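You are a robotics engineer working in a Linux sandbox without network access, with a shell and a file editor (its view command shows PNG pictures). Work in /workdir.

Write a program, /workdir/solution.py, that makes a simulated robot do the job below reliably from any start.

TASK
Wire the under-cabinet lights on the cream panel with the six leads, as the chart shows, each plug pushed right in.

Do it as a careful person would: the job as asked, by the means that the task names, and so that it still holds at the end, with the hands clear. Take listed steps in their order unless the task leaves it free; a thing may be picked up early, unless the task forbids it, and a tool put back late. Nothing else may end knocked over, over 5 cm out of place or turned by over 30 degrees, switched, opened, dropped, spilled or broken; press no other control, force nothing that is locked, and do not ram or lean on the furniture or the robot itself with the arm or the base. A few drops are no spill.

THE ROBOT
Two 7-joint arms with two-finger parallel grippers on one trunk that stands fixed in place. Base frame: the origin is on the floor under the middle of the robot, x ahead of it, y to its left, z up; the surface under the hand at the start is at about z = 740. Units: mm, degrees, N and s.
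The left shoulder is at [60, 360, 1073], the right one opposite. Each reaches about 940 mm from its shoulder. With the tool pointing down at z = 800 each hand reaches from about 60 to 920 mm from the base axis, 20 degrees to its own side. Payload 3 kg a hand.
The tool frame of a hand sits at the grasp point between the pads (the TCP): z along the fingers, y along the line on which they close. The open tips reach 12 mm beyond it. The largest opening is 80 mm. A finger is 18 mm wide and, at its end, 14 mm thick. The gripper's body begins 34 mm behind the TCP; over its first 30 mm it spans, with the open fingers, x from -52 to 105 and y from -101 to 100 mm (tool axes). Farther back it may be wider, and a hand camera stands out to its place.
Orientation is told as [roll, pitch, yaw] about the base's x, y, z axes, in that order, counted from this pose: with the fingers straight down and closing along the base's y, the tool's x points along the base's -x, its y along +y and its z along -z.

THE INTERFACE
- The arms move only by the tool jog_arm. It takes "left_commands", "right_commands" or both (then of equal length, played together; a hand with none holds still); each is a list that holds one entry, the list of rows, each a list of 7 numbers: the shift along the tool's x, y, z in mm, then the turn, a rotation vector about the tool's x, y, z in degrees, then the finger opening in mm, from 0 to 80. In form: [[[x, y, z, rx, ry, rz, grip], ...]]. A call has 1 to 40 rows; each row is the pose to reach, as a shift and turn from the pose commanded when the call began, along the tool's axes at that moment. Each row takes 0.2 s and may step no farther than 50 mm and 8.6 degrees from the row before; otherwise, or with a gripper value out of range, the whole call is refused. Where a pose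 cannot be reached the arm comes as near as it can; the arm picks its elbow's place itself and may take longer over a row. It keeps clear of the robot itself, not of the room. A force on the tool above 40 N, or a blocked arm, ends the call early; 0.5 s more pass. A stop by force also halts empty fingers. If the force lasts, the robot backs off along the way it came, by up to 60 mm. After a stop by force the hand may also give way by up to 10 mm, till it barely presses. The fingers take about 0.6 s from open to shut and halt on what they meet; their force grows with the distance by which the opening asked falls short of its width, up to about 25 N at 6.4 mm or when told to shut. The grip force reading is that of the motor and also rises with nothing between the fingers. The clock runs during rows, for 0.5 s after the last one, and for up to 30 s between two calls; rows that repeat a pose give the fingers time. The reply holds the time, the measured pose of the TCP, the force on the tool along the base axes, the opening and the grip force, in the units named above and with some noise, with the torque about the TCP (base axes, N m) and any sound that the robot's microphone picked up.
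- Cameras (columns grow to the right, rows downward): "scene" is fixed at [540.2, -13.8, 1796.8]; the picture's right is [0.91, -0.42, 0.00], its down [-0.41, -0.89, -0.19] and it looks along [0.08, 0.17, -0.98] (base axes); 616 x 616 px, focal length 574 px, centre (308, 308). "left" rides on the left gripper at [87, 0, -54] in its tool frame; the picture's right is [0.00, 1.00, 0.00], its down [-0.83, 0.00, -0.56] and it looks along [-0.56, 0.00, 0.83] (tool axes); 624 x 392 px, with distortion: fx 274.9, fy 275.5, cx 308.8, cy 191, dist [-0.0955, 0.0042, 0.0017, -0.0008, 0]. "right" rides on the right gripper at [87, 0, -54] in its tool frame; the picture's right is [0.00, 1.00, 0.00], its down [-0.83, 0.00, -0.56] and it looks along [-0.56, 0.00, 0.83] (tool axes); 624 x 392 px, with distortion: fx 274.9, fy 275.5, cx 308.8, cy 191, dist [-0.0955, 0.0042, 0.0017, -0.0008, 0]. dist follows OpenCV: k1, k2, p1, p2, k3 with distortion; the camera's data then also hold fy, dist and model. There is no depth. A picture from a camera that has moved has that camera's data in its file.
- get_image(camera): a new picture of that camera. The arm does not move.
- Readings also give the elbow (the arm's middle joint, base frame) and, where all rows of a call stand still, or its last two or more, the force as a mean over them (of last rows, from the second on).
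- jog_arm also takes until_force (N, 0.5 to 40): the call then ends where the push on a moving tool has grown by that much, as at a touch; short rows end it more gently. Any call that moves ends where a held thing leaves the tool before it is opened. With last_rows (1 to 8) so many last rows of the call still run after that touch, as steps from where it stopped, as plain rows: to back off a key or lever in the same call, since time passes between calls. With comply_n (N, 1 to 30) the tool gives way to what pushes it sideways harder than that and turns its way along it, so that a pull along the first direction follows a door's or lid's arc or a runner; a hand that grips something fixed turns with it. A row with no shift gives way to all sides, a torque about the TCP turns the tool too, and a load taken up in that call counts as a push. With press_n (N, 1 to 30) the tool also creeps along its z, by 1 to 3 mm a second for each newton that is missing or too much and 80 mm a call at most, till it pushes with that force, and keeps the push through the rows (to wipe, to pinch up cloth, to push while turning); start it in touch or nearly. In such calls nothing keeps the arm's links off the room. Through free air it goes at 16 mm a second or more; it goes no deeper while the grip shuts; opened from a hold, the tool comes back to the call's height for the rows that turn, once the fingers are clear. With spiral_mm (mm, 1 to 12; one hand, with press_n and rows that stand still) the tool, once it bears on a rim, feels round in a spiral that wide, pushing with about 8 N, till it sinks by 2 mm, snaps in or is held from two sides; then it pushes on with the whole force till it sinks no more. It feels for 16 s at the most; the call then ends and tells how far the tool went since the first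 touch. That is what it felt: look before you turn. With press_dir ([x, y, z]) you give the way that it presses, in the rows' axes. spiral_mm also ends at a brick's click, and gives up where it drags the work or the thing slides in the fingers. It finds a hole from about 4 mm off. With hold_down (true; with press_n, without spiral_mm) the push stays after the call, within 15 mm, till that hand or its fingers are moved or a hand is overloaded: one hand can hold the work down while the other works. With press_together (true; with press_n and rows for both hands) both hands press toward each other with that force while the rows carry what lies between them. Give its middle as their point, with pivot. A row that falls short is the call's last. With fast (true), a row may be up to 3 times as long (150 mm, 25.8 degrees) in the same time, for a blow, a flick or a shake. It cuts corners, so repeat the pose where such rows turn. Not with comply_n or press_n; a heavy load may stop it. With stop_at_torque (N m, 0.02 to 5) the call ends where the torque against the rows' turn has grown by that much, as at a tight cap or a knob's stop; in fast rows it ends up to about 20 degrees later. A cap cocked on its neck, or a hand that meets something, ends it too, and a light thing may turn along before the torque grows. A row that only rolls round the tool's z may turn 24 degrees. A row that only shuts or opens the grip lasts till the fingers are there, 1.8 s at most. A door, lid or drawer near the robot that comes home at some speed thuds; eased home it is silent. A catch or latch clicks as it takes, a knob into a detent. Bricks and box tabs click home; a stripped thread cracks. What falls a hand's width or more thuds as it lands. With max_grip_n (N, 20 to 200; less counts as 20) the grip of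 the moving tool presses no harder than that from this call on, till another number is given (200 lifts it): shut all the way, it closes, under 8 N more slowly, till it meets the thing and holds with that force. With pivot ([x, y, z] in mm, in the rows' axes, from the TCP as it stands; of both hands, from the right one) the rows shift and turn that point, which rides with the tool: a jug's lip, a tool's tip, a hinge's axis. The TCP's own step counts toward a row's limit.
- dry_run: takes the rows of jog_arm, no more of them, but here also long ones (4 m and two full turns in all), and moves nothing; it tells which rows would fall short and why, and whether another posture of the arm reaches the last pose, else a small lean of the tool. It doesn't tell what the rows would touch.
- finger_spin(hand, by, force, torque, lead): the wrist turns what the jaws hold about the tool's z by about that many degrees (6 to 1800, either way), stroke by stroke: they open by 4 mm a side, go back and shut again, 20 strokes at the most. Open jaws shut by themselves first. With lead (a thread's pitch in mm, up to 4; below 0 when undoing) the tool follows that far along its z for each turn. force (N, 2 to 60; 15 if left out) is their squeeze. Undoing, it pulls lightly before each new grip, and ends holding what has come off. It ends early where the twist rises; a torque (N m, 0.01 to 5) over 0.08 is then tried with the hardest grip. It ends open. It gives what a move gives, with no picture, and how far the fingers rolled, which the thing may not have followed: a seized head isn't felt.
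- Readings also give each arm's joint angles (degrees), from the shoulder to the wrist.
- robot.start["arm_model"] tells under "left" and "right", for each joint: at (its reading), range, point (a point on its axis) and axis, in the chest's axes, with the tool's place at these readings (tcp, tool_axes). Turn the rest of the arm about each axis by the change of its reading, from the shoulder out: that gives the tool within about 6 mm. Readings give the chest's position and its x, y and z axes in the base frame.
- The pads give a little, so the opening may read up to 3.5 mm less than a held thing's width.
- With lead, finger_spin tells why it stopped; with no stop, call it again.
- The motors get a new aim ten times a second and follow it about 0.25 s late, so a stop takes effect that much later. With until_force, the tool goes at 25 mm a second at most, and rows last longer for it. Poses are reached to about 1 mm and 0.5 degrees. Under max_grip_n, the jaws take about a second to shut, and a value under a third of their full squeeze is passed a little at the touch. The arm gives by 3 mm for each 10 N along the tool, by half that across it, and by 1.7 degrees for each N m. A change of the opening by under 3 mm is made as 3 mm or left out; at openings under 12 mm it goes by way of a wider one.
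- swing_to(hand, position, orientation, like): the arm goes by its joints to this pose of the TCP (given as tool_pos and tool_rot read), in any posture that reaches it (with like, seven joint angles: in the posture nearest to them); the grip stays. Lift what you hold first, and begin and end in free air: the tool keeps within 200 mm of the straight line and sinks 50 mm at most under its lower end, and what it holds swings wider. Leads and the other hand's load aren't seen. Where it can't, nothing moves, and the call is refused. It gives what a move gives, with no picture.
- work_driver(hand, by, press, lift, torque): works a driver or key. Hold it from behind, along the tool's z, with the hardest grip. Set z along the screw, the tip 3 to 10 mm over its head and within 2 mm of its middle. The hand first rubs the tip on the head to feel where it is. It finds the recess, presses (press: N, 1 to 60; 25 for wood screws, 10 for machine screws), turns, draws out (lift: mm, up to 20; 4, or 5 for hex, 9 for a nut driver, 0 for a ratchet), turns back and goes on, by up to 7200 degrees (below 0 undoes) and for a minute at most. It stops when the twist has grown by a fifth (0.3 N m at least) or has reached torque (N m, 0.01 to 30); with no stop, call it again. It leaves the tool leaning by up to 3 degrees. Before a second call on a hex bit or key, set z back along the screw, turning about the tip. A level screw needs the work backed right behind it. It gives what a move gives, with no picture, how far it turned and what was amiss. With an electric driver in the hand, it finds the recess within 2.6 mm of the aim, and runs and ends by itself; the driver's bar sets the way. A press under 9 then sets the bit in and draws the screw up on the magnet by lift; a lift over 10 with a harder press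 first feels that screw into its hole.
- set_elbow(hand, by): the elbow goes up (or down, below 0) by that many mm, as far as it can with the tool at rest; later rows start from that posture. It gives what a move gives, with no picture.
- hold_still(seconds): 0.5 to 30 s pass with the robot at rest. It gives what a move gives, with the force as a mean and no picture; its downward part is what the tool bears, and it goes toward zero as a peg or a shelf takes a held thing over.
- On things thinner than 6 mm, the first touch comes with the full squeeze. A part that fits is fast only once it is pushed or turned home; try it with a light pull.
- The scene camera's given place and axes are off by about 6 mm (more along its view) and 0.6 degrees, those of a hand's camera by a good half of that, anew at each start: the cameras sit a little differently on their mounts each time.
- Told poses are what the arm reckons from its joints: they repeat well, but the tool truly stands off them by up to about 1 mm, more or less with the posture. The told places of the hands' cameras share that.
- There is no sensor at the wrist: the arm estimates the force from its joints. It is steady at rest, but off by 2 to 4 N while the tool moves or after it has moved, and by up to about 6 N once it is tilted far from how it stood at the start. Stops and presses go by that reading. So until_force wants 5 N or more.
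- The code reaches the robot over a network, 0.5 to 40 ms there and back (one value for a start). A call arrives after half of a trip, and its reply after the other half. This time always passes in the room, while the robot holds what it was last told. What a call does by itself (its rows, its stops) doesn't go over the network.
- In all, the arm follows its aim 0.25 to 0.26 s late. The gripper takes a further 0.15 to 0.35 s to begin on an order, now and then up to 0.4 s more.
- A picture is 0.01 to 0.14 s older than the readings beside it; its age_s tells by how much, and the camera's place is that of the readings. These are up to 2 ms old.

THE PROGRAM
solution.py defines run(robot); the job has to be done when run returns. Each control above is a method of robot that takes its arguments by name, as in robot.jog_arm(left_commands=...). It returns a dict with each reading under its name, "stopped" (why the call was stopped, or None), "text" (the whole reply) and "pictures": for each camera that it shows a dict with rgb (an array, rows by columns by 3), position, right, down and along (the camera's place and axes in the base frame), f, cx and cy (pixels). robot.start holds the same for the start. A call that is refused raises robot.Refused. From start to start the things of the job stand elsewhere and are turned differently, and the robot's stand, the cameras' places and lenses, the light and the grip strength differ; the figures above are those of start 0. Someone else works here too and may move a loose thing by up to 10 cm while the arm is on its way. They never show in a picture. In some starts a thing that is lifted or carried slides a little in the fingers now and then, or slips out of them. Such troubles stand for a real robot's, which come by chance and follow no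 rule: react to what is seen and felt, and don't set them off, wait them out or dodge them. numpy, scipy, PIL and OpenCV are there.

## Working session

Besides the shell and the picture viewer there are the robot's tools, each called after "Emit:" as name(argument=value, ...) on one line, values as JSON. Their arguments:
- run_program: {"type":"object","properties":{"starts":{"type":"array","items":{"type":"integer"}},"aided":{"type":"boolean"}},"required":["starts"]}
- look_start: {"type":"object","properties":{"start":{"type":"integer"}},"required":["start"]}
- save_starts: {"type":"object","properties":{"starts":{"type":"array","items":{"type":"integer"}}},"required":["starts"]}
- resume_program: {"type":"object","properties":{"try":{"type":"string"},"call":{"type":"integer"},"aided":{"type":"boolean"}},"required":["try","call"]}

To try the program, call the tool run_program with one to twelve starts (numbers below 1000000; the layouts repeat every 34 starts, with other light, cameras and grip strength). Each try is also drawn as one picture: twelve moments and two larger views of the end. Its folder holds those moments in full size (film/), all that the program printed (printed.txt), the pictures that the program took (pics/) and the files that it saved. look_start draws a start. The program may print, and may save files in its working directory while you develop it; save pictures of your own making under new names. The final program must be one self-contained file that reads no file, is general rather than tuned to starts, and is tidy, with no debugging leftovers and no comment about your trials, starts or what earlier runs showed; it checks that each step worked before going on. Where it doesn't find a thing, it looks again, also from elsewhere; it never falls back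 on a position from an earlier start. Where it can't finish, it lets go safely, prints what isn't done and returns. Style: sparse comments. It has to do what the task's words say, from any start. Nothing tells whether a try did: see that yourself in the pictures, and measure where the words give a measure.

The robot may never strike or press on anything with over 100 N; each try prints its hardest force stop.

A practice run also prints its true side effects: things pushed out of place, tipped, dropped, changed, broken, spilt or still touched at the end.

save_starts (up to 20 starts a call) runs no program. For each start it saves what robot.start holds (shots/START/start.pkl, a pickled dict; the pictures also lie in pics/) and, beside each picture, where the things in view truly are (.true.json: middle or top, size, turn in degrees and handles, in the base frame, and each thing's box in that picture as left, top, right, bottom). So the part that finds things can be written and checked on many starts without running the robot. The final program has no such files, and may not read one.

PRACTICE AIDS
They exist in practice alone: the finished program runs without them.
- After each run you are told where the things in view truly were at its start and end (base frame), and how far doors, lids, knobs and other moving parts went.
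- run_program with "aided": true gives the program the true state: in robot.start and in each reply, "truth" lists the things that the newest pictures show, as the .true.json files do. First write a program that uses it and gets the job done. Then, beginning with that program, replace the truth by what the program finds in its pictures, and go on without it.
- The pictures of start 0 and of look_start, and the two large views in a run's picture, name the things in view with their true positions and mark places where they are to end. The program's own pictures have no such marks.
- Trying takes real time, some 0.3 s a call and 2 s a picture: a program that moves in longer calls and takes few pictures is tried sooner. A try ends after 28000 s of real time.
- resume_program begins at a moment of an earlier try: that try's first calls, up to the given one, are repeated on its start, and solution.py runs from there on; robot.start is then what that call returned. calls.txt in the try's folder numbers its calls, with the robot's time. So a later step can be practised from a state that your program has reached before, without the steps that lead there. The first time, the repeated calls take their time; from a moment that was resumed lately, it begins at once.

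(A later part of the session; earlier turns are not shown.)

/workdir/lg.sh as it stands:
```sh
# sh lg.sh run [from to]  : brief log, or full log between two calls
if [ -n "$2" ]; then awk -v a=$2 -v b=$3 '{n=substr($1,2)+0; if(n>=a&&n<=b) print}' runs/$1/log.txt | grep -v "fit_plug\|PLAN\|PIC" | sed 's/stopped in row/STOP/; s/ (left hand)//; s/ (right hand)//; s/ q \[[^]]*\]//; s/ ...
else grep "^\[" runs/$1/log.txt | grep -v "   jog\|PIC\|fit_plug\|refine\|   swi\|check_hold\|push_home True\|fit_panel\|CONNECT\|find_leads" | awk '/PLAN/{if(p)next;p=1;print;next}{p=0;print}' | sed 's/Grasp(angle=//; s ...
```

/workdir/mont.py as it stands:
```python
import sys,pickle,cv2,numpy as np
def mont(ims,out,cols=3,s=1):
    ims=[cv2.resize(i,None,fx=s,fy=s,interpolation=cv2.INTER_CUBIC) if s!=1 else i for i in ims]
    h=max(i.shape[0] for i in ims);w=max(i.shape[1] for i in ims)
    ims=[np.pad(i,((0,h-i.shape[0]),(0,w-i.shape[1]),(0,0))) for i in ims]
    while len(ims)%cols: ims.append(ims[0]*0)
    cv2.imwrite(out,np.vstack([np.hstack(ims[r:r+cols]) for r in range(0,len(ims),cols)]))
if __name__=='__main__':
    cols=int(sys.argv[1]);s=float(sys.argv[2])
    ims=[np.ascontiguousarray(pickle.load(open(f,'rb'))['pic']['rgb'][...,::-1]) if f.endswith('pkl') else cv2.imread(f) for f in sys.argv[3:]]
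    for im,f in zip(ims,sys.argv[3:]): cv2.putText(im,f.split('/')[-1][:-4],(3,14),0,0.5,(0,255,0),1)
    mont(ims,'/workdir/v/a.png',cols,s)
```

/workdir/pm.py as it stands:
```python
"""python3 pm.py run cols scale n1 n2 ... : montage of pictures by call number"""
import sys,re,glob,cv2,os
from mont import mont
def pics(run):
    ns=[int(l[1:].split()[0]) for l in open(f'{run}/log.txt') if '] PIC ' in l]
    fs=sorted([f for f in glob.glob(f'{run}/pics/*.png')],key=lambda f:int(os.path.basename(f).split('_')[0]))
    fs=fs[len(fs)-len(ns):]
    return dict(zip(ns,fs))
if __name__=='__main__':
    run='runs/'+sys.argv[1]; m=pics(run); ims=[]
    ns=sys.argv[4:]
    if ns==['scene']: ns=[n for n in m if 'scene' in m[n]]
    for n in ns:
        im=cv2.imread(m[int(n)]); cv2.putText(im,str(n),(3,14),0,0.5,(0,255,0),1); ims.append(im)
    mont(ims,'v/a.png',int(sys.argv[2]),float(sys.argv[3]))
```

Emit:
run_program(starts=[100,101,102,103,104,105,106,107,108,109,110,111], aided=true)

```text
start 100: the program ran to its end; ended at 904 s after 580 calls; force stops 0; side effects: none; picture: runs/033_start100/film.png
truly, at the start (base frame, mm): red supply lead middle [570.0, 345.0, 749.0]; red supply plug middle [570.0, 511.0, 754.0], turned -75.0 degrees; red supply plug middle [570.0, 179.0, 754.0], turned -53.0 degrees; red supply lead middle [622.0, 345.0, 749.0]; red supply plug middle [622.0, 511.0, 754.0], turned -75.0 degrees; red supply plug middle [622.0, 179.0, 754.0], turned -53.0 degrees; grey sensor lead middle [674.0, 345.0, 749.0]; grey sensor plug middle [674.0, 513.0, 754.0], turned -79.0 degrees; grey sensor plug middle [674.0, 177.0, 754.0], turned -57.0 degrees; white lamp lead middle [570.0, -85.0, 749.0]; white lamp plug middle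 [570.0, 80.0, 754.0], turned -71.0 degrees; white lamp plug middle [570.0, -251.0, 754.0], turned -59.0 degrees; white lamp lead middle [622.0, -85.0, 749.0]; white lamp plug middle [622.0, 80.0, 754.0], turned -71.0 degrees; white lamp plug middle [622.0, -251.0, 754.0], turned -59.0 degrees; white lamp lead middle [674.0, -85.0, 749.0]
truly, at the end (base frame, mm): red supply lead middle [832.0, 341.0, 876.0]; red supply plug middle [815.0, 399.0, 790.0], turned -60.0 degrees; red supply plug middle [815.0, 307.0, 790.0], turned -180.0 degrees; red supply lead middle [826.0, 153.0, 828.0]; red supply plug middle [815.0, 134.0, 790.0], turned -1.0 degrees; red supply plug middle [815.0, 222.0, 790.0], turned -105.0 degrees; grey sensor lead middle [789.0, 332.0, 874.0]; grey sensor plug middle [745.0, 399.0, 788.0], turned -75.0 degrees; grey sensor plug middle [815.0, 264.0, 788.0], turned 179.0 degrees; white lamp lead middle [773.0, 52.0, 849.0]; white lamp plug middle [815.0, 94.0, 791.0], turned -89.0 degrees; white lamp plug middle [745.0, 111.0, 791.0], turned 89.0 degrees; white lamp lead middle [815.0, -15.0, 876.0]; white lamp plug middle [815.0, 55.0, 791.0], turned -89.0 degrees; white lamp plug middle [814.0, -56.0, 791.0], turned -90.0 degrees; white lamp lead middle [786.0, -70.0, 869.0]

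start 101: the program ran to its end; ended at 1020 s after 659 calls; force stops 0; side effects: none; picture: runs/033_start101/film.png
truly, at the start (base frame, mm): red supply lead middle [570.0, 345.0, 749.0]; red supply plug middle [570.0, 511.0, 754.0], turned -75.0 degrees; red supply plug middle [570.0, 179.0, 754.0], turned -52.0 degrees; red supply lead middle [622.0, 345.0, 749.0]; red supply plug middle [622.0, 511.0, 754.0], turned -75.0 degrees; red supply plug middle [622.0, 179.0, 754.0], turned -53.0 degrees; grey sensor lead middle [674.0, 345.0, 749.0]; grey sensor plug middle [674.0, 513.0, 754.0], turned -79.0 degrees; grey sensor plug middle [674.0, 177.0, 754.0], turned -57.0 degrees; white lamp lead middle [570.0, -85.0, 749.0]; white lamp plug middle [570.0, 80.0, 754.0], turned -71.0 degrees; white lamp plug middle [570.0, -250.0, 754.0], turned -59.0 degrees; white lamp lead middle [622.0, -85.0, 749.0]; white lamp plug middle [622.0, 80.0, 754.0], turned -71.0 degrees; white lamp plug middle [622.0, -250.0, 754.0], turned -59.0 degrees; white lamp lead middle [674.0, -85.0, 749.0]
truly, at the end (base frame, mm): red supply lead middle [830.0, 341.0, 876.0]; red supply plug middle [814.0, 399.0, 790.0], turned -59.0 degrees; red supply plug middle [814.0, 307.0, 790.0], turned -179.0 degrees; red supply lead middle [825.0, 153.0, 828.0]; red supply plug middle [814.0, 134.0, 790.0], turned -1.0 degrees; red supply plug middle [814.0, 221.0, 790.0], turned -105.0 degrees; grey sensor lead middle [790.0, 331.0, 874.0]; grey sensor plug middle [744.0, 399.0, 788.0], turned -74.0 degrees; grey sensor plug middle [814.0, 264.0, 788.0], turned -180.0 degrees; white lamp lead middle [772.0, 52.0, 848.0]; white lamp plug middle [814.0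, 94.0, 791.0], turned -89.0 degrees; white lamp plug middle [744.0, 111.0, 791.0], turned 89.0 degrees; white lamp lead middle [827.0, -14.0, 874.0]; white lamp plug middle [814.0, 54.0, 791.0], turned -88.0 degrees; white lamp plug middle [812.0, -57.0, 791.0], turned -91.0 degrees; white lamp lead middle [791.0, -71.0, 869.0]
BLACK PUCK: a white plug was not found

start 102: the program ran to its end; ended at 1021 s after 651 calls; force stops 0; side effects: none; picture: runs/033_start102/film.png
truly, at the start (base frame, mm): red supply lead middle [570.0, 345.0, 749.0]; red supply plug middle [570.0, 511.0, 754.0], turned -75.0 degrees; red supply plug middle [570.0, 179.0, 754.0], turned -53.0 degrees; red supply lead middle [622.0, 345.0, 749.0]; red supply plug middle [622.0, 511.0, 754.0], turned -75.0 degrees; red supply plug middle [622.0, 179.0, 754.0], turned -53.0 degrees; grey sensor lead middle [674.0, 345.0, 749.0]; grey sensor plug middle [674.0, 513.0, 754.0], turned -79.0 degrees; grey sensor plug middle [674.0, 177.0, 754.0], turned -57.0 degrees; white lamp lead middle [570.0, -85.0, 749.0]; white lamp plug middle [570.0, 80.0, 754.0], turned -71.0 degrees; white lamp plug middle [570.0, -251.0, 754.0], turned -59.0 degrees; white lamp lead middle [622.0, -85.0, 749.0]; white lamp plug middle [622.0, 80.0, 754.0], turned -71.0 degrees; white lamp plug middle [622.0, -251.0, 754.0], turned -59.0 degrees; white lamp lead middle [674.0, -85.0, 749.0]
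truly, at the end (base frame, mm): red supply lead middle [832.0, 342.0, 876.0]; red supply plug middle [816.0, 400.0, 790.0], turned -60.0 degrees; red supply plug middle [816.0, 308.0, 790.0], turned -180.0 degrees; red supply lead middle [827.0, 154.0, 827.0]; red supply plug middle [816.0, 135.0, 790.0], turned -1.0 degrees; red supply plug middle [816.0, 222.0, 790.0], turned -104.0 degrees; grey sensor lead middle [790.0, 333.0, 874.0]; grey sensor plug middle [746.0, 400.0, 788.0], turned -74.0 degrees; grey sensor plug middle [816.0, 265.0, 788.0], turned -180.0 degrees; white lamp lead middle [773.0, 51.0, 843.0]; white lamp plug middle [816.0, 95.0, 791.0], turned -89.0 degrees; white lamp plug middle [746.0, 112.0, 791.0], turned 89.0 degrees; white lamp lead middle [824.0, -13.0, 876.0]; white lamp plug middle [816.0, 56.0, 791.0], turned -88.0 degrees; white lamp plug middle [814.0, -55.0, 791.0], turned -90.0 degrees; white lamp lead middle [790.0, -70.0, 869.0]
DIMMER OUT: the plug did not go in

start 103: the program ran to its end; ended at 1040 s after 637 calls; force stops 0; side effects: none; picture: runs/033_start103/film.png
truly, at the start (base frame, mm): red supply lead middle [570.0, 345.0, 749.0]; red supply plug middle [570.0, 511.0, 754.0], turned -75.0 degrees; red supply plug middle [570.0, 179.0, 754.0], turned -52.0 degrees; red supply lead middle [622.0, 345.0, 749.0]; red supply plug middle [622.0, 511.0, 754.0], turned -75.0 degrees; red supply plug middle [622.0, 179.0, 754.0], turned -53.0 degrees; grey sensor lead middle [674.0, 345.0, 749.0]; grey sensor plug middle [674.0, 513.0, 754.0], turned -79.0 degrees; grey sensor plug middle [674.0, 177.0, 754.0], turned -57.0 degrees; white lamp lead middle [570.0, -85.0, 749.0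]; white lamp plug middle [570.0, 80.0, 754.0], turned -71.0 degrees; white lamp plug middle [570.0, -250.0, 754.0], turned -59.0 degrees; white lamp lead middle [622.0, -85.0, 749.0]; white lamp plug middle [622.0, 80.0, 754.0], turned -71.0 degrees; white lamp plug middle [622.0, -250.0, 754.0], turned -59.0 degrees; white lamp lead middle [674.0, -85.0, 749.0]
truly, at the end (base frame, mm): red supply lead middle [832.0, 340.0, 876.0]; red supply plug middle [815.0, 398.0, 790.0], turned -59.0 degrees; red supply plug middle [815.0, 306.0, 790.0], turned -179.0 degrees; red supply lead middle [825.0, 151.0, 829.0]; red supply plug middle [815.0, 133.0, 790.0], turned 0.0 degrees; red supply plug middle [815.0, 220.0, 790.0], turned -104.0 degrees; grey sensor lead middle [789.0, 331.0, 874.0]; grey sensor plug middle [745.0, 398.0, 788.0], turned -74.0 degrees; grey sensor plug middle [815.0, 263.0, 788.0], turned -180.0 degrees; white lamp lead middle [775.0, 49.0, 845.0]; white lamp plug middle [815.0, 92.0, 791.0], turned -89.0 degrees; white lamp plug middle [745.0, 109.0, 791.0], turned 88.0 degrees; white lamp lead middle [826.0, -15.0, 874.0]; white lamp plug middle [815.0, 53.0, 791.0], turned -88.0 degrees; white lamp plug middle [814.0, -58.0, 791.0], turned -90.0 degrees; white lamp lead middle [790.0, -72.0, 869.0]
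BAR: the plug did not go in

start 104: the program ran to its end; ended at 908 s after 561 calls; force stops 0; side effects: none; picture: runs/033_start104/film.png
truly, at the start (base frame, mm): red supply lead middle [570.0, 345.0, 749.0]; red supply plug middle [570.0, 511.0, 754.0], turned -75.0 degrees; red supply plug middle [570.0, 179.0, 754.0], turned -53.0 degrees; red supply lead middle [622.0, 345.0, 749.0]; red supply plug middle [622.0, 511.0, 754.0], turned -75.0 degrees; red supply plug middle [622.0, 179.0, 754.0], turned -53.0 degrees; grey sensor lead middle [674.0, 345.0, 749.0]; grey sensor plug middle [674.0, 513.0, 754.0], turned -79.0 degrees; grey sensor plug middle [674.0, 177.0, 754.0], turned -57.0 degrees; white lamp lead middle [570.0, -85.0, 749.0]; white lamp plug middle [570.0, 80.0, 754.0], turned -71.0 degrees; white lamp plug middle [570.0, -251.0, 754.0], turned -59.0 degrees; white lamp lead middle [622.0, -85.0, 749.0]; white lamp plug middle [622.0, 80.0, 754.0], turned -71.0 degrees; white lamp plug middle [622.0, -251.0, 754.0], turned -59.0 degrees; white lamp lead middle [674.0, -85.0, 749.0]
truly, at the end (base frame, mm): red supply lead middle [830.0, 342.0, 876.0]; red supply plug middle [814.0, 400.0, 790.0], turned -60.0 degrees; red supply plug middle [814.0, 308.0, 790.0], turned 179.0 degrees; red supply lead middle [792.0, 148.0, 856.0]; red supply plug middle [814.0, 135.0, 790.0], turned -90.0 degrees; red supply plug middle [814.0, 222.0, 790.0], turned 165.0 degrees; grey sensor lead middle [789.0, 333.0, 874.0]; grey sensor plug middle [744.0, 400.0, 788.0], turned -74.0 degrees; grey sensor plug middle [814.0, 265.0, 788.0], turned -179.0 degrees; white lamp lead middle [778.0, 61.0, 860.0]; white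 lamp plug middle [815.0, 95.0, 791.0], turned -89.0 degrees; white lamp plug middle [744.0, 112.0, 791.0], turned 88.0 degrees; white lamp lead middle [825.0, -13.0, 875.0]; white lamp plug middle [815.0, 56.0, 791.0], turned -89.0 degrees; white lamp plug middle [813.0, -55.0, 791.0], turned -91.0 degrees; white lamp lead middle [790.0, -70.0, 869.0]

start 105: the program ran to its end; ended at 908 s after 579 calls; force stops 0; side effects: none; picture: runs/033_start105/film.png
truly, at the start (base frame, mm): red supply lead middle [570.0, 345.0, 749.0]; red supply plug middle [570.0, 511.0, 754.0], turned -75.0 degrees; red supply plug middle [570.0, 179.0, 754.0], turned -53.0 degrees; red supply lead middle [622.0, 345.0, 749.0]; red supply plug middle [622.0, 511.0, 754.0], turned -75.0 degrees; red supply plug middle [622.0, 179.0, 754.0], turned -53.0 degrees; grey sensor lead middle [674.0, 345.0, 749.0]; grey sensor plug middle [674.0, 513.0, 754.0], turned -79.0 degrees; grey sensor plug middle [674.0, 177.0, 754.0], turned -57.0 degrees; white lamp lead middle [570.0, -85.0, 749.0]; white lamp plug middle [570.0, 80.0, 754.0], turned -71.0 degrees; white lamp plug middle [570.0, -251.0, 754.0], turned -59.0 degrees; white lamp lead middle [622.0, -85.0, 749.0]; white lamp plug middle [622.0, 80.0, 754.0], turned -71.0 degrees; white lamp plug middle [622.0, -251.0, 754.0], turned -59.0 degrees; white lamp lead middle [674.0, -85.0, 749.0]
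truly, at the end (base frame, mm): red supply lead middle [832.0, 341.0, 876.0]; red supply plug middle [815.0, 400.0, 790.0], turned -59.0 degrees; red supply plug middle [815.0, 308.0, 790.0], turned -180.0 degrees; red supply lead middle [825.0, 152.0, 829.0]; red supply plug middle [815.0, 135.0, 790.0], turned -1.0 degrees; red supply plug middle [815.0, 222.0, 790.0], turned -105.0 degrees; grey sensor lead middle [790.0, 333.0, 874.0]; grey sensor plug middle [745.0, 400.0, 788.0], turned -74.0 degrees; grey sensor plug middle [815.0, 265.0, 788.0], turned -180.0 degrees; white lamp lead middle [771.0, 50.0, 841.0]; white lamp plug middle [815.0, 94.0, 791.0], turned -90.0 degrees; white lamp plug middle [745.0, 112.0, 791.0], turned 89.0 degrees; white lamp lead middle [826.0, -13.0, 875.0]; white lamp plug middle [815.0, 55.0, 791.0], turned -88.0 degrees; white lamp plug middle [813.0, -56.0, 791.0], turned -91.0 degrees; white lamp lead middle [789.0, -70.0, 869.0]

start 106: the program ran to its end; ended at 973 s after 599 calls; force stops 0; side effects: none; picture: runs/033_start106/film.png
truly, at the start (base frame, mm): red supply lead middle [570.0, 395.0, 749.0]; red supply plug middle [570.0, 561.0, 754.0], turned -75.0 degrees; red supply plug middle [570.0, 229.0, 754.0], turned -52.0 degrees; red supply lead middle [622.0, 395.0, 749.0]; red supply plug middle [622.0, 561.0, 754.0], turned -75.0 degrees; red supply plug middle [622.0, 229.0, 754.0], turned -53.0 degrees; grey sensor lead middle [674.0, 395.0, 749.0]; grey sensor plug middle [674.0, 563.0, 754.0], turned -79.0 degrees; grey sensor plug middle [674.0, 227.0, 754.0], turned -57.0 degrees; white lamp lead middle [570.0, -35.0, 749.0]; white lamp plug middle [570.0, 130.0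, 754.0], turned -71.0 degrees; white lamp plug middle [570.0, -200.0, 754.0], turned -59.0 degrees; white lamp lead middle [622.0, -35.0, 749.0]; white lamp plug middle [622.0, 130.0, 754.0], turned -71.0 degrees; white lamp plug middle [622.0, -200.0, 754.0], turned -59.0 degrees; white lamp lead middle [674.0, -35.0, 749.0]
truly, at the end (base frame, mm): red supply lead middle [831.0, 390.0, 875.0]; red supply plug middle [813.0, 450.0, 790.0], turned -59.0 degrees; red supply plug middle [813.0, 358.0, 790.0], turned -180.0 degrees; red supply lead middle [824.0, 204.0, 828.0]; red supply plug middle [814.0, 184.0, 790.0], turned -1.0 degrees; red supply plug middle [814.0, 272.0, 790.0], turned -105.0 degrees; grey sensor lead middle [789.0, 382.0, 874.0]; grey sensor plug middle [743.0, 449.0, 788.0], turned -74.0 degrees; grey sensor plug middle [813.0, 315.0, 788.0], turned 180.0 degrees; white lamp lead middle [772.0, 102.0, 847.0]; white lamp plug middle [814.0, 144.0, 791.0], turned -89.0 degrees; white lamp plug middle [744.0, 161.0, 791.0], turned 88.0 degrees; white lamp lead middle [815.0, 33.0, 875.0]; white lamp plug middle [814.0, 105.0, 791.0], turned -89.0 degrees; white lamp plug middle [812.0, -6.0, 791.0], turned -90.0 degrees; white lamp lead middle [786.0, -20.0, 869.0]

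start 107: the program ran to its end; ended at 916 s after 583 calls; force stops 0; side effects: none; picture: runs/033_start107/film.png
truly, at the start (base frame, mm): red supply lead middle [570.0, 345.0, 749.0]; red supply plug middle [570.0, 511.0, 754.0], turned -75.0 degrees; red supply plug middle [570.0, 179.0, 754.0], turned -53.0 degrees; red supply lead middle [622.0, 345.0, 749.0]; red supply plug middle [622.0, 511.0, 754.0], turned -75.0 degrees; red supply plug middle [622.0, 179.0, 754.0], turned -53.0 degrees; grey sensor lead middle [674.0, 345.0, 749.0]; grey sensor plug middle [674.0, 513.0, 754.0], turned -79.0 degrees; grey sensor plug middle [674.0, 177.0, 754.0], turned -57.0 degrees; white lamp lead middle [570.0, -85.0, 749.0]; white lamp plug middle [570.0, 80.0, 754.0], turned -71.0 degrees; white lamp plug middle [570.0, -251.0, 754.0], turned -59.0 degrees; white lamp lead middle [622.0, -85.0, 749.0]; white lamp plug middle [622.0, 80.0, 754.0], turned -71.0 degrees; white lamp plug middle [622.0, -251.0, 754.0], turned -59.0 degrees; white lamp lead middle [674.0, -85.0, 749.0]
truly, at the end (base frame, mm): red supply lead middle [830.0, 340.0, 876.0]; red supply plug middle [814.0, 400.0, 790.0], turned -60.0 degrees; red supply plug middle [814.0, 307.0, 790.0], turned 180.0 degrees; red supply lead middle [823.0, 151.0, 829.0]; red supply plug middle [813.0, 134.0, 790.0], turned -2.0 degrees; red supply plug middle [814.0, 222.0, 790.0], turned -106.0 degrees; grey sensor lead middle [790.0, 332.0, 874.0]; grey sensor plug middle [744.0, 400.0, 788.0], turned -74.0 degrees; grey sensor plug middle [814.0, 264.0, 788.0], turned -180.0 degrees; white lamp lead middle [771.0, 51.0, 845.0]; white lamp plug middle [813.0, 94.0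, 791.0], turned -89.0 degrees; white lamp plug middle [743.0, 112.0, 791.0], turned 89.0 degrees; white lamp lead middle [823.0, -13.0, 875.0]; white lamp plug middle [813.0, 55.0, 791.0], turned -89.0 degrees; white lamp plug middle [811.0, -56.0, 791.0], turned -91.0 degrees; white lamp lead middle [787.0, -71.0, 869.0]

start 108: the program ran to its end; ended at 909 s after 563 calls; force stops 0; side effects: none; picture: runs/033_start108/film.png
truly, at the start (base frame, mm): red supply lead middle [570.0, 345.0, 749.0]; red supply plug middle [570.0, 511.0, 754.0], turned -75.0 degrees; red supply plug middle [570.0, 179.0, 754.0], turned -52.0 degrees; red supply lead middle [622.0, 345.0, 749.0]; red supply plug middle [622.0, 511.0, 754.0], turned -75.0 degrees; red supply plug middle [622.0, 179.0, 754.0], turned -53.0 degrees; grey sensor lead middle [674.0, 345.0, 749.0]; grey sensor plug middle [674.0, 513.0, 754.0], turned -79.0 degrees; grey sensor plug middle [674.0, 177.0, 754.0], turned -57.0 degrees; white lamp lead middle [570.0, -85.0, 749.0]; white lamp plug middle [570.0, 80.0, 754.0], turned -71.0 degrees; white lamp plug middle [570.0, -250.0, 754.0], turned -59.0 degrees; white lamp lead middle [622.0, -85.0, 749.0]; white lamp plug middle [622.0, 80.0, 754.0], turned -71.0 degrees; white lamp plug middle [622.0, -250.0, 754.0], turned -59.0 degrees; white lamp lead middle [674.0, -85.0, 749.0]
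truly, at the end (base frame, mm): red supply lead middle [830.0, 341.0, 876.0]; red supply plug middle [814.0, 399.0, 790.0], turned -59.0 degrees; red supply plug middle [813.0, 307.0, 790.0], turned -180.0 degrees; red supply lead middle [824.0, 151.0, 828.0]; red supply plug middle [813.0, 134.0, 790.0], turned -1.0 degrees; red supply plug middle [813.0, 221.0, 790.0], turned -104.0 degrees; grey sensor lead middle [790.0, 332.0, 874.0]; grey sensor plug middle [743.0, 399.0, 788.0], turned -74.0 degrees; grey sensor plug middle [813.0, 264.0, 788.0], turned 179.0 degrees; white lamp lead middle [771.0, 51.0, 845.0]; white lamp plug middle [813.0, 94.0, 791.0], turned -89.0 degrees; white lamp plug middle [743.0, 112.0, 791.0], turned 89.0 degrees; white lamp lead middle [826.0, -12.0, 875.0]; white lamp plug middle [813.0, 55.0, 791.0], turned -88.0 degrees; white lamp plug middle [811.0, -56.0, 791.0], turned -91.0 degrees; white lamp lead middle [788.0, -71.0, 869.0]

start 109: the program ran to its end; ended at 901 s after 583 calls; force stops 0; side effects: none; picture: runs/033_start109/film.png
truly, at the start (base frame, mm): red supply lead middle [570.0, 345.0, 749.0]; red supply plug middle [570.0, 511.0, 754.0], turned -75.0 degrees; red supply plug middle [570.0, 179.0, 754.0], turned -52.0 degrees; red supply lead middle [622.0, 345.0, 749.0]; red supply plug middle [622.0, 511.0, 754.0], turned -75.0 degrees; red supply plug middle [622.0, 179.0, 754.0], turned -53.0 degrees; grey sensor lead middle [674.0, 345.0, 749.0]; grey sensor plug middle [674.0, 513.0, 754.0], turned -79.0 degrees; grey sensor plug middle [674.0, 177.0, 754.0], turned -57.0 degrees; white lamp lead middle [570.0, -85.0, 749.0]; white lamp plug middle [570.0, 80.0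, 754.0], turned -71.0 degrees; white lamp plug middle [570.0, -250.0, 754.0], turned -59.0 degrees; white lamp lead middle [622.0, -85.0, 749.0]; white lamp plug middle [622.0, 80.0, 754.0], turned -71.0 degrees; white lamp plug middle [622.0, -250.0, 754.0], turned -59.0 degrees; white lamp lead middle [674.0, -85.0, 749.0]
truly, at the end (base frame, mm): red supply lead middle [831.0, 342.0, 876.0]; red supply plug middle [815.0, 400.0, 790.0], turned -59.0 degrees; red supply plug middle [815.0, 308.0, 790.0], turned 180.0 degrees; red supply lead middle [825.0, 154.0, 828.0]; red supply plug middle [815.0, 135.0, 790.0], turned -1.0 degrees; red supply plug middle [815.0, 222.0, 790.0], turned -105.0 degrees; grey sensor lead middle [793.0, 334.0, 873.0]; grey sensor plug middle [745.0, 400.0, 788.0], turned -60.0 degrees; grey sensor plug middle [815.0, 265.0, 788.0], turned -180.0 degrees; white lamp lead middle [773.0, 52.0, 846.0]; white lamp plug middle [815.0, 95.0, 791.0], turned -89.0 degrees; white lamp plug middle [744.0, 112.0, 791.0], turned 90.0 degrees; white lamp lead middle [824.0, -13.0, 875.0]; white lamp plug middle [814.0, 55.0, 791.0], turned -88.0 degrees; white lamp plug middle [812.0, -55.0, 791.0], turned -90.0 degrees; white lamp lead middle [788.0, -71.0, 869.0]

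start 110: the program ran to its end; ended at 1047 s after 665 calls; force stops 1, the hardest at 42 N; side effects: none; picture: runs/033_start110/film.png
truly, at the start (base frame, mm): red supply lead middle [570.0, 345.0, 749.0]; red supply plug middle [570.0, 511.0, 754.0], turned -75.0 degrees; red supply plug middle [570.0, 179.0, 754.0], turned -53.0 degrees; red supply lead middle [622.0, 345.0, 749.0]; red supply plug middle [622.0, 511.0, 754.0], turned -75.0 degrees; red supply plug middle [622.0, 179.0, 754.0], turned -53.0 degrees; grey sensor lead middle [674.0, 345.0, 749.0]; grey sensor plug middle [674.0, 513.0, 754.0], turned -79.0 degrees; grey sensor plug middle [674.0, 177.0, 754.0], turned -57.0 degrees; white lamp lead middle [570.0, -85.0, 749.0]; white lamp plug middle [570.0, 80.0, 754.0], turned -71.0 degrees; white lamp plug middle [570.0, -251.0, 754.0], turned -59.0 degrees; white lamp lead middle [622.0, -85.0, 749.0]; white lamp plug middle [622.0, 80.0, 754.0], turned -71.0 degrees; white lamp plug middle [622.0, -251.0, 754.0], turned -59.0 degrees; white lamp lead middle [674.0, -85.0, 749.0]
truly, at the end (base frame, mm): red supply lead middle [833.0, 341.0, 876.0]; red supply plug middle [815.0, 399.0, 790.0], turned -59.0 degrees; red supply plug middle [815.0, 307.0, 790.0], turned -180.0 degrees; red supply lead middle [823.0, 149.0, 815.0]; red supply plug middle [815.0, 134.0, 790.0], turned -1.0 degrees; red supply plug middle [815.0, 221.0, 790.0], turned -106.0 degrees; grey sensor lead middle [793.0, 332.0, 873.0]; grey sensor plug middle [745.0, 399.0, 788.0], turned -74.0 degrees; grey sensor plug middle [815.0, 264.0, 788.0], turned 180.0 degrees; white lamp lead middle [773.0, 51.0, 845.0]; white lamp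 plug middle [816.0, 94.0, 791.0], turned -89.0 degrees; white lamp plug middle [745.0, 111.0, 791.0], turned 89.0 degrees; white lamp lead middle [825.0, -14.0, 875.0]; white lamp plug middle [815.0, 55.0, 791.0], turned -88.0 degrees; white lamp plug middle [813.0, -56.0, 791.0], turned -92.0 degrees; white lamp lead middle [790.0, -71.0, 869.0]
SPLITTER C: the plug did not go in
DIMMER OUT: the fingers met something on the way down
DIMMER OUT: the fingers met something on the way down

start 111: the program ran to its end; ended at 978 s after 626 calls; force stops 0; side effects: none; picture: runs/033_start111/film.png
truly, at the start (base frame, mm): red supply lead middle [570.0, 395.0, 749.0]; red supply plug middle [570.0, 561.0, 754.0], turned -75.0 degrees; red supply plug middle [570.0, 229.0, 754.0], turned -52.0 degrees; red supply lead middle [622.0, 395.0, 749.0]; red supply plug middle [622.0, 561.0, 754.0], turned -75.0 degrees; red supply plug middle [622.0, 229.0, 754.0], turned -53.0 degrees; grey sensor lead middle [674.0, 395.0, 749.0]; grey sensor plug middle [674.0, 563.0, 754.0], turned -79.0 degrees; grey sensor plug middle [674.0, 227.0, 754.0], turned -57.0 degrees; white lamp lead middle [570.0, -35.0, 749.0]; white lamp plug middle [570.0, 130.0, 754.0], turned -71.0 degrees; white lamp plug middle [570.0, -200.0, 754.0], turned -59.0 degrees; white lamp lead middle [622.0, -35.0, 749.0]; white lamp plug middle [622.0, 130.0, 754.0], turned -71.0 degrees; white lamp plug middle [622.0, -200.0, 754.0], turned -59.0 degrees; white lamp lead middle [674.0, -35.0, 749.0]
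truly, at the end (base frame, mm): red supply lead middle [831.0, 392.0, 876.0]; red supply plug middle [814.0, 450.0, 790.0], turned -59.0 degrees; red supply plug middle [814.0, 358.0, 790.0], turned 180.0 degrees; red supply lead middle [822.0, 212.0, 814.0]; red supply plug middle [814.0, 185.0, 790.0], turned 0.0 degrees; red supply plug middle [814.0, 272.0, 790.0], turned -105.0 degrees; grey sensor lead middle [789.0, 383.0, 874.0]; grey sensor plug middle [743.0, 450.0, 788.0], turned -74.0 degrees; grey sensor plug middle [814.0, 315.0, 788.0], turned 180.0 degrees; white lamp lead middle [771.0, 102.0, 846.0]; white lamp plug middle [814.0, 145.0, 791.0], turned -89.0 degrees; white lamp plug middle [744.0, 162.0, 791.0], turned 89.0 degrees; white lamp lead middle [813.0, 35.0, 876.0]; white lamp plug middle [814.0, 105.0, 791.0], turned -89.0 degrees; white lamp plug middle [812.0, -5.0, 791.0], turned -90.0 degrees; white lamp lead middle [785.0, -20.0, 870.0]
```

```bash
cd /workdir && python3 st.py 033_ | sed 's/  */ /g; s/touch //'; grep -h "HEIGHT" runs/033_*/log.txt | awk -F'[][]' '{split($4,a," "); print a[3]}' | sort -n | awk '{v[NR]=$1} END{print NR, v[1], v[2], v[3], v[int(NR/2)], v[NR-2], v[NR-1], v[NR]}'; grep -c "press True" runs/033_*/log.txt | tr '\n' ' '; grep -h "inspect" runs/033_*/log.txt | cut -c1-60
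```

```text
033_100 BLACK 270 o 11.0 z 9.2 sp 7s [ 4.2 -1.3 2.9] F [-1 0 2] n 4 True [ 0.5 -0.6 -0.6] [-0.9] 
033_100 DSENSE 180 o 11.2 z 10.5 sp 11s [0.5 1.5 3. ] F [2 0 3] n 2 True [-1.1 0.9 -0.9] [-0.7] 
033_101 BLACK 270 o 11.0 z 8.3 sp 8s [-3.9 1.5 2.4] F [0 2 2] n 2 True [-4.7 1.4 0. ] [-2.6] 
033_101 BAR 90 o 11.2 z 5.8 sp 17s [7. 1.8 1.8] F [ 1 2 11] n 4 True [ 3.2 1.7 -1.1] [-1.1] 
033_102 SIN 180 o 11.2 z 10.0 sp 5s [-0.2 1.1 4. ] F [ 0 -1 3] n 3 True [-2.4 1.7 0. ] [-1.3] 
033_102 DOUT 165 o 15.1 z 7.9 sp 11s [-0.6 -0.3 3.6] F [ 1 -4 1] n 1 False [ 2.3 -1.2 -5.3] [] TROUBLE
033_102 DOUT 165 o 15.1 z 7.3 sp 17s [0.8 0.1 3.1] F [ 5 -10 10] n 2 True [ 0.4 0. -1.3] [-0.9] 
033_102 SENSOR 105 o 11.5 z 14.5 sp 7s [ 0. -1.5 6.1] F [ 1 -1 4] n 2 True [-1.6 -0.5 0.4] [-1.3] 
033_103 BLACK 270 o 11.2 z 7.0 sp 17s [ 4.8 -1.4 2.5] F [-1 -5 10] n 3 True [ 0.1 -1.5 -1.3] [-2.1] 
033_103 BAR 90 o 11.2 z 8.9 sp 17s [-0.3 -1.6 5.2] F [9 5 9] n 1 False [10.1 1.5 -4.6] [] TROUBLE
033_105 SIN 180 o 11.0 z 9.3 sp 7s [-0.7 2.3 3.6] F [0 5 1] n 3 True [-2.5 2.8 0. ] [-1.2] 
033_110 SC 90 o 11.2 z 9.2 sp 10s [4. 7.5 8.6] F [ 0 5 11] n 1 False [ 1.9 10.5 9. ] [] TROUBLE
[((1, False), 3), ((1, True), 135), ((2, True), 4), ((3, True), 3), ((4, True), 2)]
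144 -3. -2.7 -2.6 -1.2 -0.3 -0.2 0.1
runs/033_start100/log.txt:12 runs/033_start101/log.txt:12 runs/033_start102/log.txt:12 runs/033_start103/log.txt:12 runs/033_start104/log.txt:12 runs/033_start105/log.txt:12 runs/033_start106/log.txt:12 runs/033_start107/log.txt:12 runs/033_start108/log.txt:12 runs/033_start109/log.txt:12 runs/033_start110/log.txt:12 runs/033_start111/log.txt:12 [578 900s] inspect set() (0.4)
[657 1016s] inspect set() (0.4)
[649 1017s] inspect set() (0.4)
[635 1036s] inspect set() (0.4)
[559 903s] inspect set() (0.3)
[577 904s] inspect set() (0.4)
[597 969s] inspect set() (0.4)
[581 912s] inspect set() (0.4)
[561 905s] inspect set() (0.3)
[581 897s] inspect set() (0.3)
[663 1043s] inspect set() (0.4)
[624 973s] inspect set() (0.4)
```

```bash
cd /workdir && grep -n "TROUBLE" runs/033_*/log.txt | cut -c1-120; sh lg.sh 033_start101 | sed -n '/BRASS/,/SPLITTER A/p'; sh lg.sh 033_start110 | sed -n '/DONE SPLITTER IN/,/DONE DIMMER OUT/p'
```

```text
runs/033_start101/log.txt:302:[187 284s] TROUBLE a white plug was not found
runs/033_start102/log.txt:598:[385 595s] TROUBLE the plug did not go in
runs/033_start103/log.txt:480:[309 511s] TROUBLE the plug did not go in
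runs/033_start110/log.txt:80:[58 102s] TROUBLE the plug did not go in
runs/033_start110/log.txt:691:[432 681s] TROUBLE the fingers met something on the way down
runs/033_start110/log.txt:711:[442 693s] TROUBLE the fingers met something on the way down
[136 219s] INSERT BRASS PUCK lean 270 1.0
[157 256s] HEIGHT [ 0.2 -0.1 -3. ] [ 2.3 2. 30.4] 8.2 snap
[159 259s] press True (0.1)
[161 262s] DONE BRASS PUCK lean/side/z [ 2. -0.7 -0.5] real 519
[187 284s] TROUBLE a white plug was not found
[197 294s] locate right [ 686.6 -223.3 754.4] yaw -110.9 (1.0)
[197 294s] PLAN inf None seat [0.4]
[197 294s] plan_move 18.0 [ 635.5 -165.1 754.4] yaw -148.0 90, back=15, skew=0 (0.4)
[212 315s] locate right [ 635.2 -166.8 757. ] yaw -150.6 el 1.0 roll -0.0 (0.5)
[212 315s] PLAN 9.9 45, back=24, skew=0 seat [0.4]
[212 315s] plan_move 14.0 [ 617.6 -145.2 754.4] yaw -154.0 90, back=15, skew=0 (0.2)
[232 338s] locate right [ 618.9 -147.3 754.4] yaw -157.6 (1.0)
[232 338s] PLAN 5.8 45, back=24, skew=0 seat [0.4]
[238 346s] MISS [ 3.1 -1.4 0. ]
[238 346s] INSERT BLACK PUCK lean 270 0.1
[270 398s] HEIGHT [ 0.4 1. -2.6] [ 1.4 -0.1 30.4] 8.4 snap
[272 402s] press True (0.1)
[274 404s] DONE BLACK PUCK lean/side/z [ 2.2 0.1 -0.6] real 758
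[281 414s] locate left [569.7 80.5 753.9] yaw 90.0 (0.4)
[281 414s] PLAN 25.7 36, back=24, skew=0 seat [7.3]
[281 414s] plan_move 26.2 [571.5 61.7 753.9] yaw 90.0 90, back=15, skew=0 (0.3)
[287 424s] MISS [-3.6 -1.8 0. ]
[287 424s] INSERT SPLITTER A lean 90 5.0
[416 656s] DONE SPLITTER IN lean/side/z [0.1 0. 0.2] real 1355
[420 660s] locate left [655.3 152.8 756. ] yaw 158.1 el -3.0 roll 86.9 (0.3)
[420 660s] PLAN inf None seat [2.9]
[420 660s] plan_move inf None None (2.1)
[423 671s] drag [655.3 152.8 756. ] yaw 158.1 el -3.0 roll 86.9 (0.0)
[428 675s] locate left [650.3 155.2 754.8] yaw 156.0 el -6.1 roll 89.1 (0.4)
[428 675s] PLAN 34.2 50, back=21, skew=24 seat [2.9]
[428 675s] plan_move 20.5 [572. 56.5 752. ] yaw -175.0 el 0.0 roll 90.0 70, back=15, skew=0 (1.1)
[432 681s] TROUBLE the fingers met something on the way down
[438 686s] locate left [650.4 155.1 755.1] yaw 156.1 el -8.5 roll 94.0 (0.3)
[438 686s] PLAN 28.6 50, back=21, skew=24 seat [3.3]
[438 686s] plan_move 18.2 [572. 56.5 752. ] yaw -175.0 el 0.0 roll 90.0 70, back=15, skew=0 (0.9)
[442 693s] TROUBLE the fingers met something on the way down
[448 698s] locate left [650.1 155.2 755.7] yaw 156.0 el -5.4 roll 87.6 (0.3)
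[448 698s] PLAN 34.2 50, back=21, skew=24 seat [2.9]
[454 707s] MISS [-4.4 -0.2 0. ]
[454 707s] INSERT DIMMER OUT lean 165 2.6
[474 748s] HEIGHT [-0.6 -0.1 -1.2] [-4.3 1.7 30.6] 8.3 snap
[476 752s] press True (0.0)
[478 754s] DONE DIMMER OUT lean/side/z [-1.5 0.7 -0.9] real 1560
```

```bash
cd /workdir && W=150 sh lg.sh 033_start110 417 443 | cut -c1-175; python3 pm.py 033_start110 2 1.0 418 420 430 440
```

```text
[417 659s] jog l 8 [601.3, 238.8, 931.5] [-0.1, -6.9, -16.9] F [-2.0, 1.5, 0.6] o 30.2 
[419 660s] jog l 4 [629.3, 135.3, 912.2] [0.0, 6.2, -17.2] F [-1.5, 1.7, 1.5] o 30.2 
[420 660s] refine red [653.6 152.7 759.2] yaw 159.2 el 5.6 roll 14.2 q 0.33 (0.0)
[420 660s] refine red [655.3 152.8 756. ] yaw 158.1 el -3.0 roll 86.9 q 1.13 (0.0)
[420 660s] locate left [655.3 152.8 756. ] yaw 158.1 el -3.0 roll 86.9 (0.3)
[420 660s] plan_move inf None None (2.1)
[421 667s] jog l 14 [656.3, 152.6, 784.3] [-0.1, 0.3, 25.9] F [0.2, 0.8, 0.8] o 0.0 
[422 669s] jog l 11 {'until_force': 6} [654.8, 153.0, 770.5] [-0.1, -0.2, 25.9] F [0.5, 0.0, 2.1] o 0.0 
[423 671s] jog l 4 [653.8, 153.3, 918.6] [-0.1, -0.2, 25.9] F [-0.8, 0.3, -0.5] o 0.0 
[423 671s] drag [655.3 152.8 756. ] yaw 158.1 el -3.0 roll 86.9 (0.0)
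[424 671s] jog l 1 [654.0, 153.2, 920.2] [-0.1, -0.2, 25.9] F [-0.7, 2.5, 0.7] o 0.0 
[425 674s] jog l 8 [635.5, 207.2, 931.4] [0.0, -6.9, -19.3] F [-0.9, 1.4, -0.8] o 30.1 
[427 675s] jog l 4 [660.5, 103.4, 911.0] [0.3, 5.9, -19.0] F [-2.7, 1.8, -0.3] o 30.1 
[428 675s] refine red [649.3 154.4 758.7] yaw 157.7 el 0.9 roll 12.6 q 0.41 (0.0)
[428 675s] refine red [650.3 155.2 754.8] yaw 156.0 el -6.1 roll 89.1 q 1.22 (0.1)
[428 675s] locate left [650.3 155.2 754.8] yaw 156.0 el -6.1 roll 89.1 (0.4)
[428 675s] plan_move 20.5 [572. 56.5 752. ] yaw -175.0 el 0.0 roll 90.0 Grasp(angle=70, back=15, skew=0, flip=False) (1.1)
[429 679s] jog l 5 [651.9, 155.1, 811.8] [0.1, 14.1, -24.0] F [3.0, 2.8, -1.0] o 30.1 
[430 679s] refine red [651.6 154.9 752. ] yaw 156.7 el -0.0 roll 90.0 q 0.63 (0.1)
[431 680s] jog l 4 [653.2, 153.7, 778.2] [0.1, 19.7, -23.5] F [0.5, 4.3, 1.2] o 30.1 
[432 681s] jog l 5 {'until_force': 10} [653.2, 153.4, 776.5] [0.2, 19.7, -23.5] F [-0.9, 2.9, 0.6] o 30.1 STOP 3: the force on the tool changed by as 
[432 681s] TROUBLE the fingers met something on the way down
[433 682s] jog l 2 [653.2, 153.3, 776.5] [0.1, 19.7, -23.5] F [-0.5, 3.0, 0.0] o 30.1 
[434 684s] jog l 4 [652.9, 153.7, 919.0] [0.1, 19.7, -23.5] F [0.2, 2.6, -0.5] o 30.1 
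[435 685s] jog l 5 [601.8, 124.5, 931.6] [-0.1, -7.1, -19.1] F [-2.1, 2.3, 0.7] o 30.1 
[437 686s] jog l 4 [686.0, 191.6, 911.1] [-0.1, 6.1, -18.8] F [-0.2, 2.2, -0.6] o 30.1 
[438 686s] refine red [650.3 155.8 758.6] yaw 155.2 el -2.8 roll -10.7 q 0.55 (0.0)
[438 686s] refine red [650.4 155.1 755.1] yaw 156.1 el -8.5 roll 94.0 q 1.05 (0.0)
[438 686s] locate left [650.4 155.1 755.1] yaw 156.1 el -8.5 roll 94.0 (0.3)
[438 686s] plan_move 18.2 [572. 56.5 752. ] yaw -175.0 el 0.0 roll 90.0 Grasp(angle=70, back=15, skew=0, flip=False) (0.9)
[439 690s] jog l 5 [650.1, 154.2, 812.0] [0.0, 11.4, -23.9] F [-1.2, 3.0, 0.5] o 30.1 
[440 690s] refine red [650.4 155.3 754.8] yaw 156.1 el -10.0 roll 90.6 q 0.91 (0.1)
[441 691s] jog l 4 [650.8, 155.8, 781.5] [-0.1, 10.4, -23.9] F [1.1, 2.7, 1.0] o 30.1 
[442 693s] jog l 5 {'until_force': 10} [650.9, 155.2, 775.8] [0.1, 10.4, -23.8] F [-0.9, 0.7, -0.2] o 30.1 STOP 4: the force on the tool changed by as
[442 693s] TROUBLE the fingers met something on the way down
[443 694s] jog l 2 [650.9, 155.2, 775.9] [0.0, 10.4, -23.9] F [-1.1, 0.6, -0.2] o 30.1 
```

View /workdir/v/a.png

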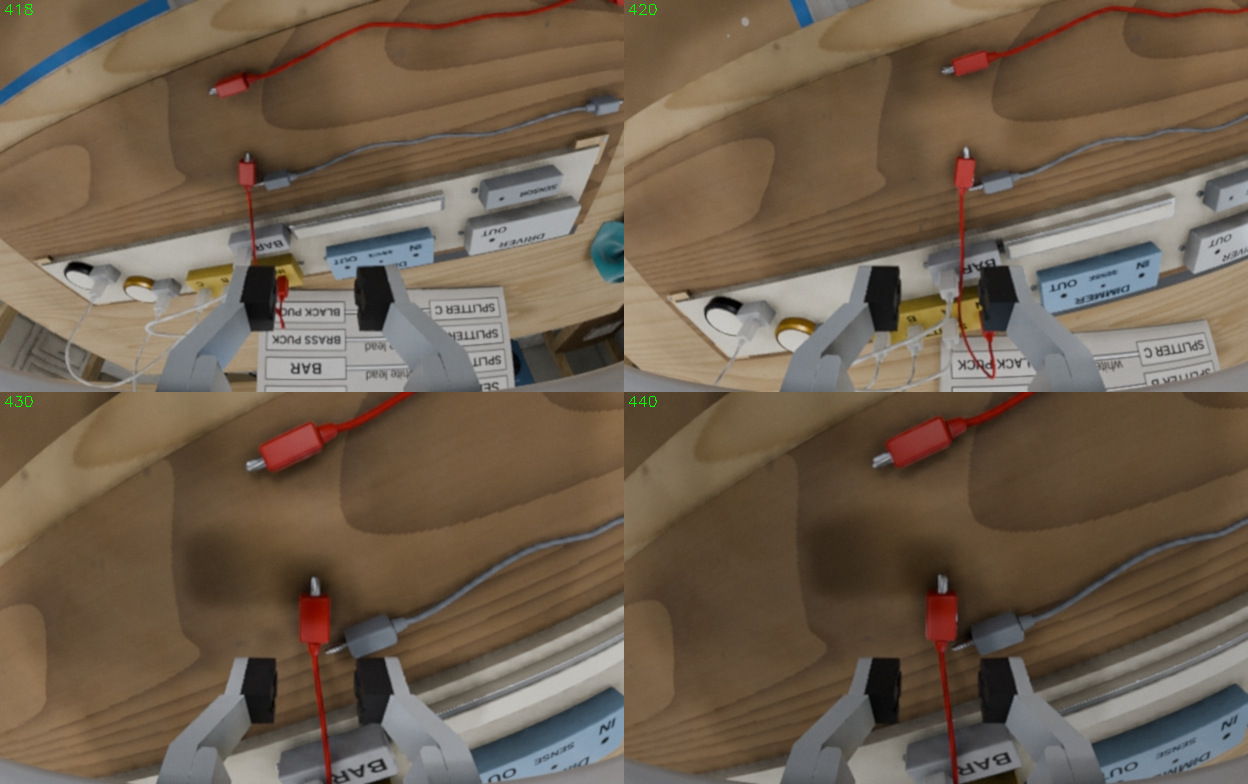

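```bash
cd /workdir && W=130 sh lg.sh 033_start101 161 197 | grep -v "jog\|swi" | cut -c1-130; grep "PIC" runs/033_start101/log.txt | awk '{n=substr($1,2)+0; if(n>161&&n<198) printf n" "}'; echo; W=150 sh lg.sh 031_start28 | sed -n '/DONE BRASS/,/DONE BLACK/p'
```

```text
[161 262s] DONE BRASS PUCK lean/side/z [ 2. -0.7 -0.5] real 519
[161 262s] ==== CONNECT BLACK PUCK
[167 268s] refine white [ 686.2 -224.1 754.4] yaw -111.4 el 0.0 roll -0.0 q 0.63 (0.1)
[167 268s] refine white [ 686.5 -224.4 754.3] yaw -111.2 el -4.2 roll 109.4 q 0.51 (0.1)
[167 268s] refine white [ 685.4 -224. 757.2] yaw -111.3 el 0.4 roll -1.2 q 0.50 (0.0)
[167 268s] refine white [ 686. -224. 755.6] yaw -111.6 el -2.9 roll 107.1 q 0.60 (0.0)
[172 273s] refine white [ 684.3 -223.9 758.7] yaw -111.9 el 2.0 roll -2.5 q 0.36 (0.0)
[172 273s] refine white [ 685. -224.2 757.3] yaw -113.9 el 2.4 roll 109.0 q 0.28 (0.0)
[172 273s] refine white [ 684.2 -223.9 758.8] yaw -111.9 el 2.0 roll -2.1 q 0.38 (0.0)
[172 273s] refine white [ 684.8 -224. 758.3] yaw -114.8 el 4.3 roll 110.3 q 0.13 (0.0)
[177 277s] refine white [ 687.1 -224.6 754.4] yaw -111.7 el 0.0 roll -0.0 q 0.61 (0.1)
[177 277s] refine white [ 685.9 -223.9 756.9] yaw -112.8 el 1.7 roll 106.7 q 0.34 (0.0)
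[177 277s] refine white [ 687.1 -224.6 754.4] yaw -111.7 el 0.0 roll -0.0 q 0.61 (0.1)
[177 277s] refine white [ 686.2 -223.9 756.6] yaw -112.0 el 1.2 roll 107.1 q 0.19 (0.0)
[182 281s] refine white [ 685.4 -223.4 757.5] yaw -111.2 el 0.1 roll -4.5 q 0.40 (0.0)
[182 281s] refine white [ 686.6 -224.2 756.1] yaw -114.2 el 2.3 roll 108.7 q 0.44 (0.0)
[187 284s] TROUBLE a white plug was not found
[192 290s] refine white [ 686. -223.7 754.4] yaw -111.5 el 0.0 roll -0.0 q 0.62 (0.1)
[192 290s] refine white [ 685.5 -223.9 756.3] yaw -110.5 el -0.4 roll 109.5 q 0.04 (0.0)
[192 290s] refine white [ 686. -223.7 754.4] yaw -111.5 el 0.0 roll -0.0 q 0.62 (0.1)
[192 290s] refine white [ 687. -224.2 753. ] yaw -109.7 el -1.3 roll 100.5 q 0.44 (0.1)
[197 294s] refine white [ 686.6 -223.3 754.4] yaw -110.9 el 0.0 roll -0.0 q 0.90 (0.1)
[197 294s] refine white [ 686.4 -223.4 754.8] yaw -110.5 el -1.9 roll 105.6 q 0.95 (0.1)
[197 294s] locate right [ 686.6 -223.3 754.4] yaw -110.9 el 0.0 roll -0.0 (1.0)
[197 294s] plan_move 18.0 [ 635.5 -165.1 754.4] yaw -148.0 el 0.0 roll -0.0 Grasp(angle=90, back=15, skew=0, flip=False) (0.4)
165 167 170 172 175 177 180 182 185 187 190 192 195 197 
[160 253s] DONE BRASS PUCK lean/side/z [-1.7 1.3 -1.7] real 431
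[166 260s] locate right [ 685. -225.2 753.5] yaw -112.9 (0.5)
[166 260s] PLAN inf None seat [0.4]
[166 260s] plan_move 16.1 [ 634.8 -165.8 753.5] yaw -148.0 90, back=15, skew=0 (0.4)
[170 266s] TROUBLE the fingers met something on the way down
[176 272s] locate right [ 684.8 -225.2 753.5] yaw -112.9 (0.4)
[176 272s] PLAN inf None seat [0.4]
[176 272s] plan_move 15.7 [ 634.8 -165.8 753.5] yaw -148.0 90, back=15, skew=0 (0.4)
[180 279s] TROUBLE the fingers met something on the way down
[186 285s] locate right [ 684.9 -225.3 753.5] yaw -113.2 (0.4)
[186 285s] PLAN inf None seat [0.4]
[186 285s] plan_move 15.7 [ 634.8 -165.8 753.5] yaw -148.0 90, back=15, skew=0 (0.4)
[190 292s] TROUBLE the fingers met something on the way down
[206 306s] locate right [ 685.4 -225.7 753.5] yaw -114.3 (1.6)
[206 306s] PLAN inf None seat [0.4]
[206 306s] plan_move 16.4 [ 634.8 -165.8 753.5] yaw -148.0 90, back=15, skew=0 (0.4)
[222 327s] locate right [ 637.5 -168.6 753.5] yaw -150.2 (0.4)
[222 327s] PLAN 15.3 45, back=24, skew=0 seat [0.4]
[228 335s] INSERT BLACK PUCK lean 270 0.1
[248 373s] HEIGHT [ 1.7 -0.6 -1.8] [-6.8 -1.4 32.4] 9.6 snap
[250 377s] press True (0.1)
[252 379s] DONE BLACK PUCK lean/side/z [-3.5 0.7 -1.9] real 611
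```

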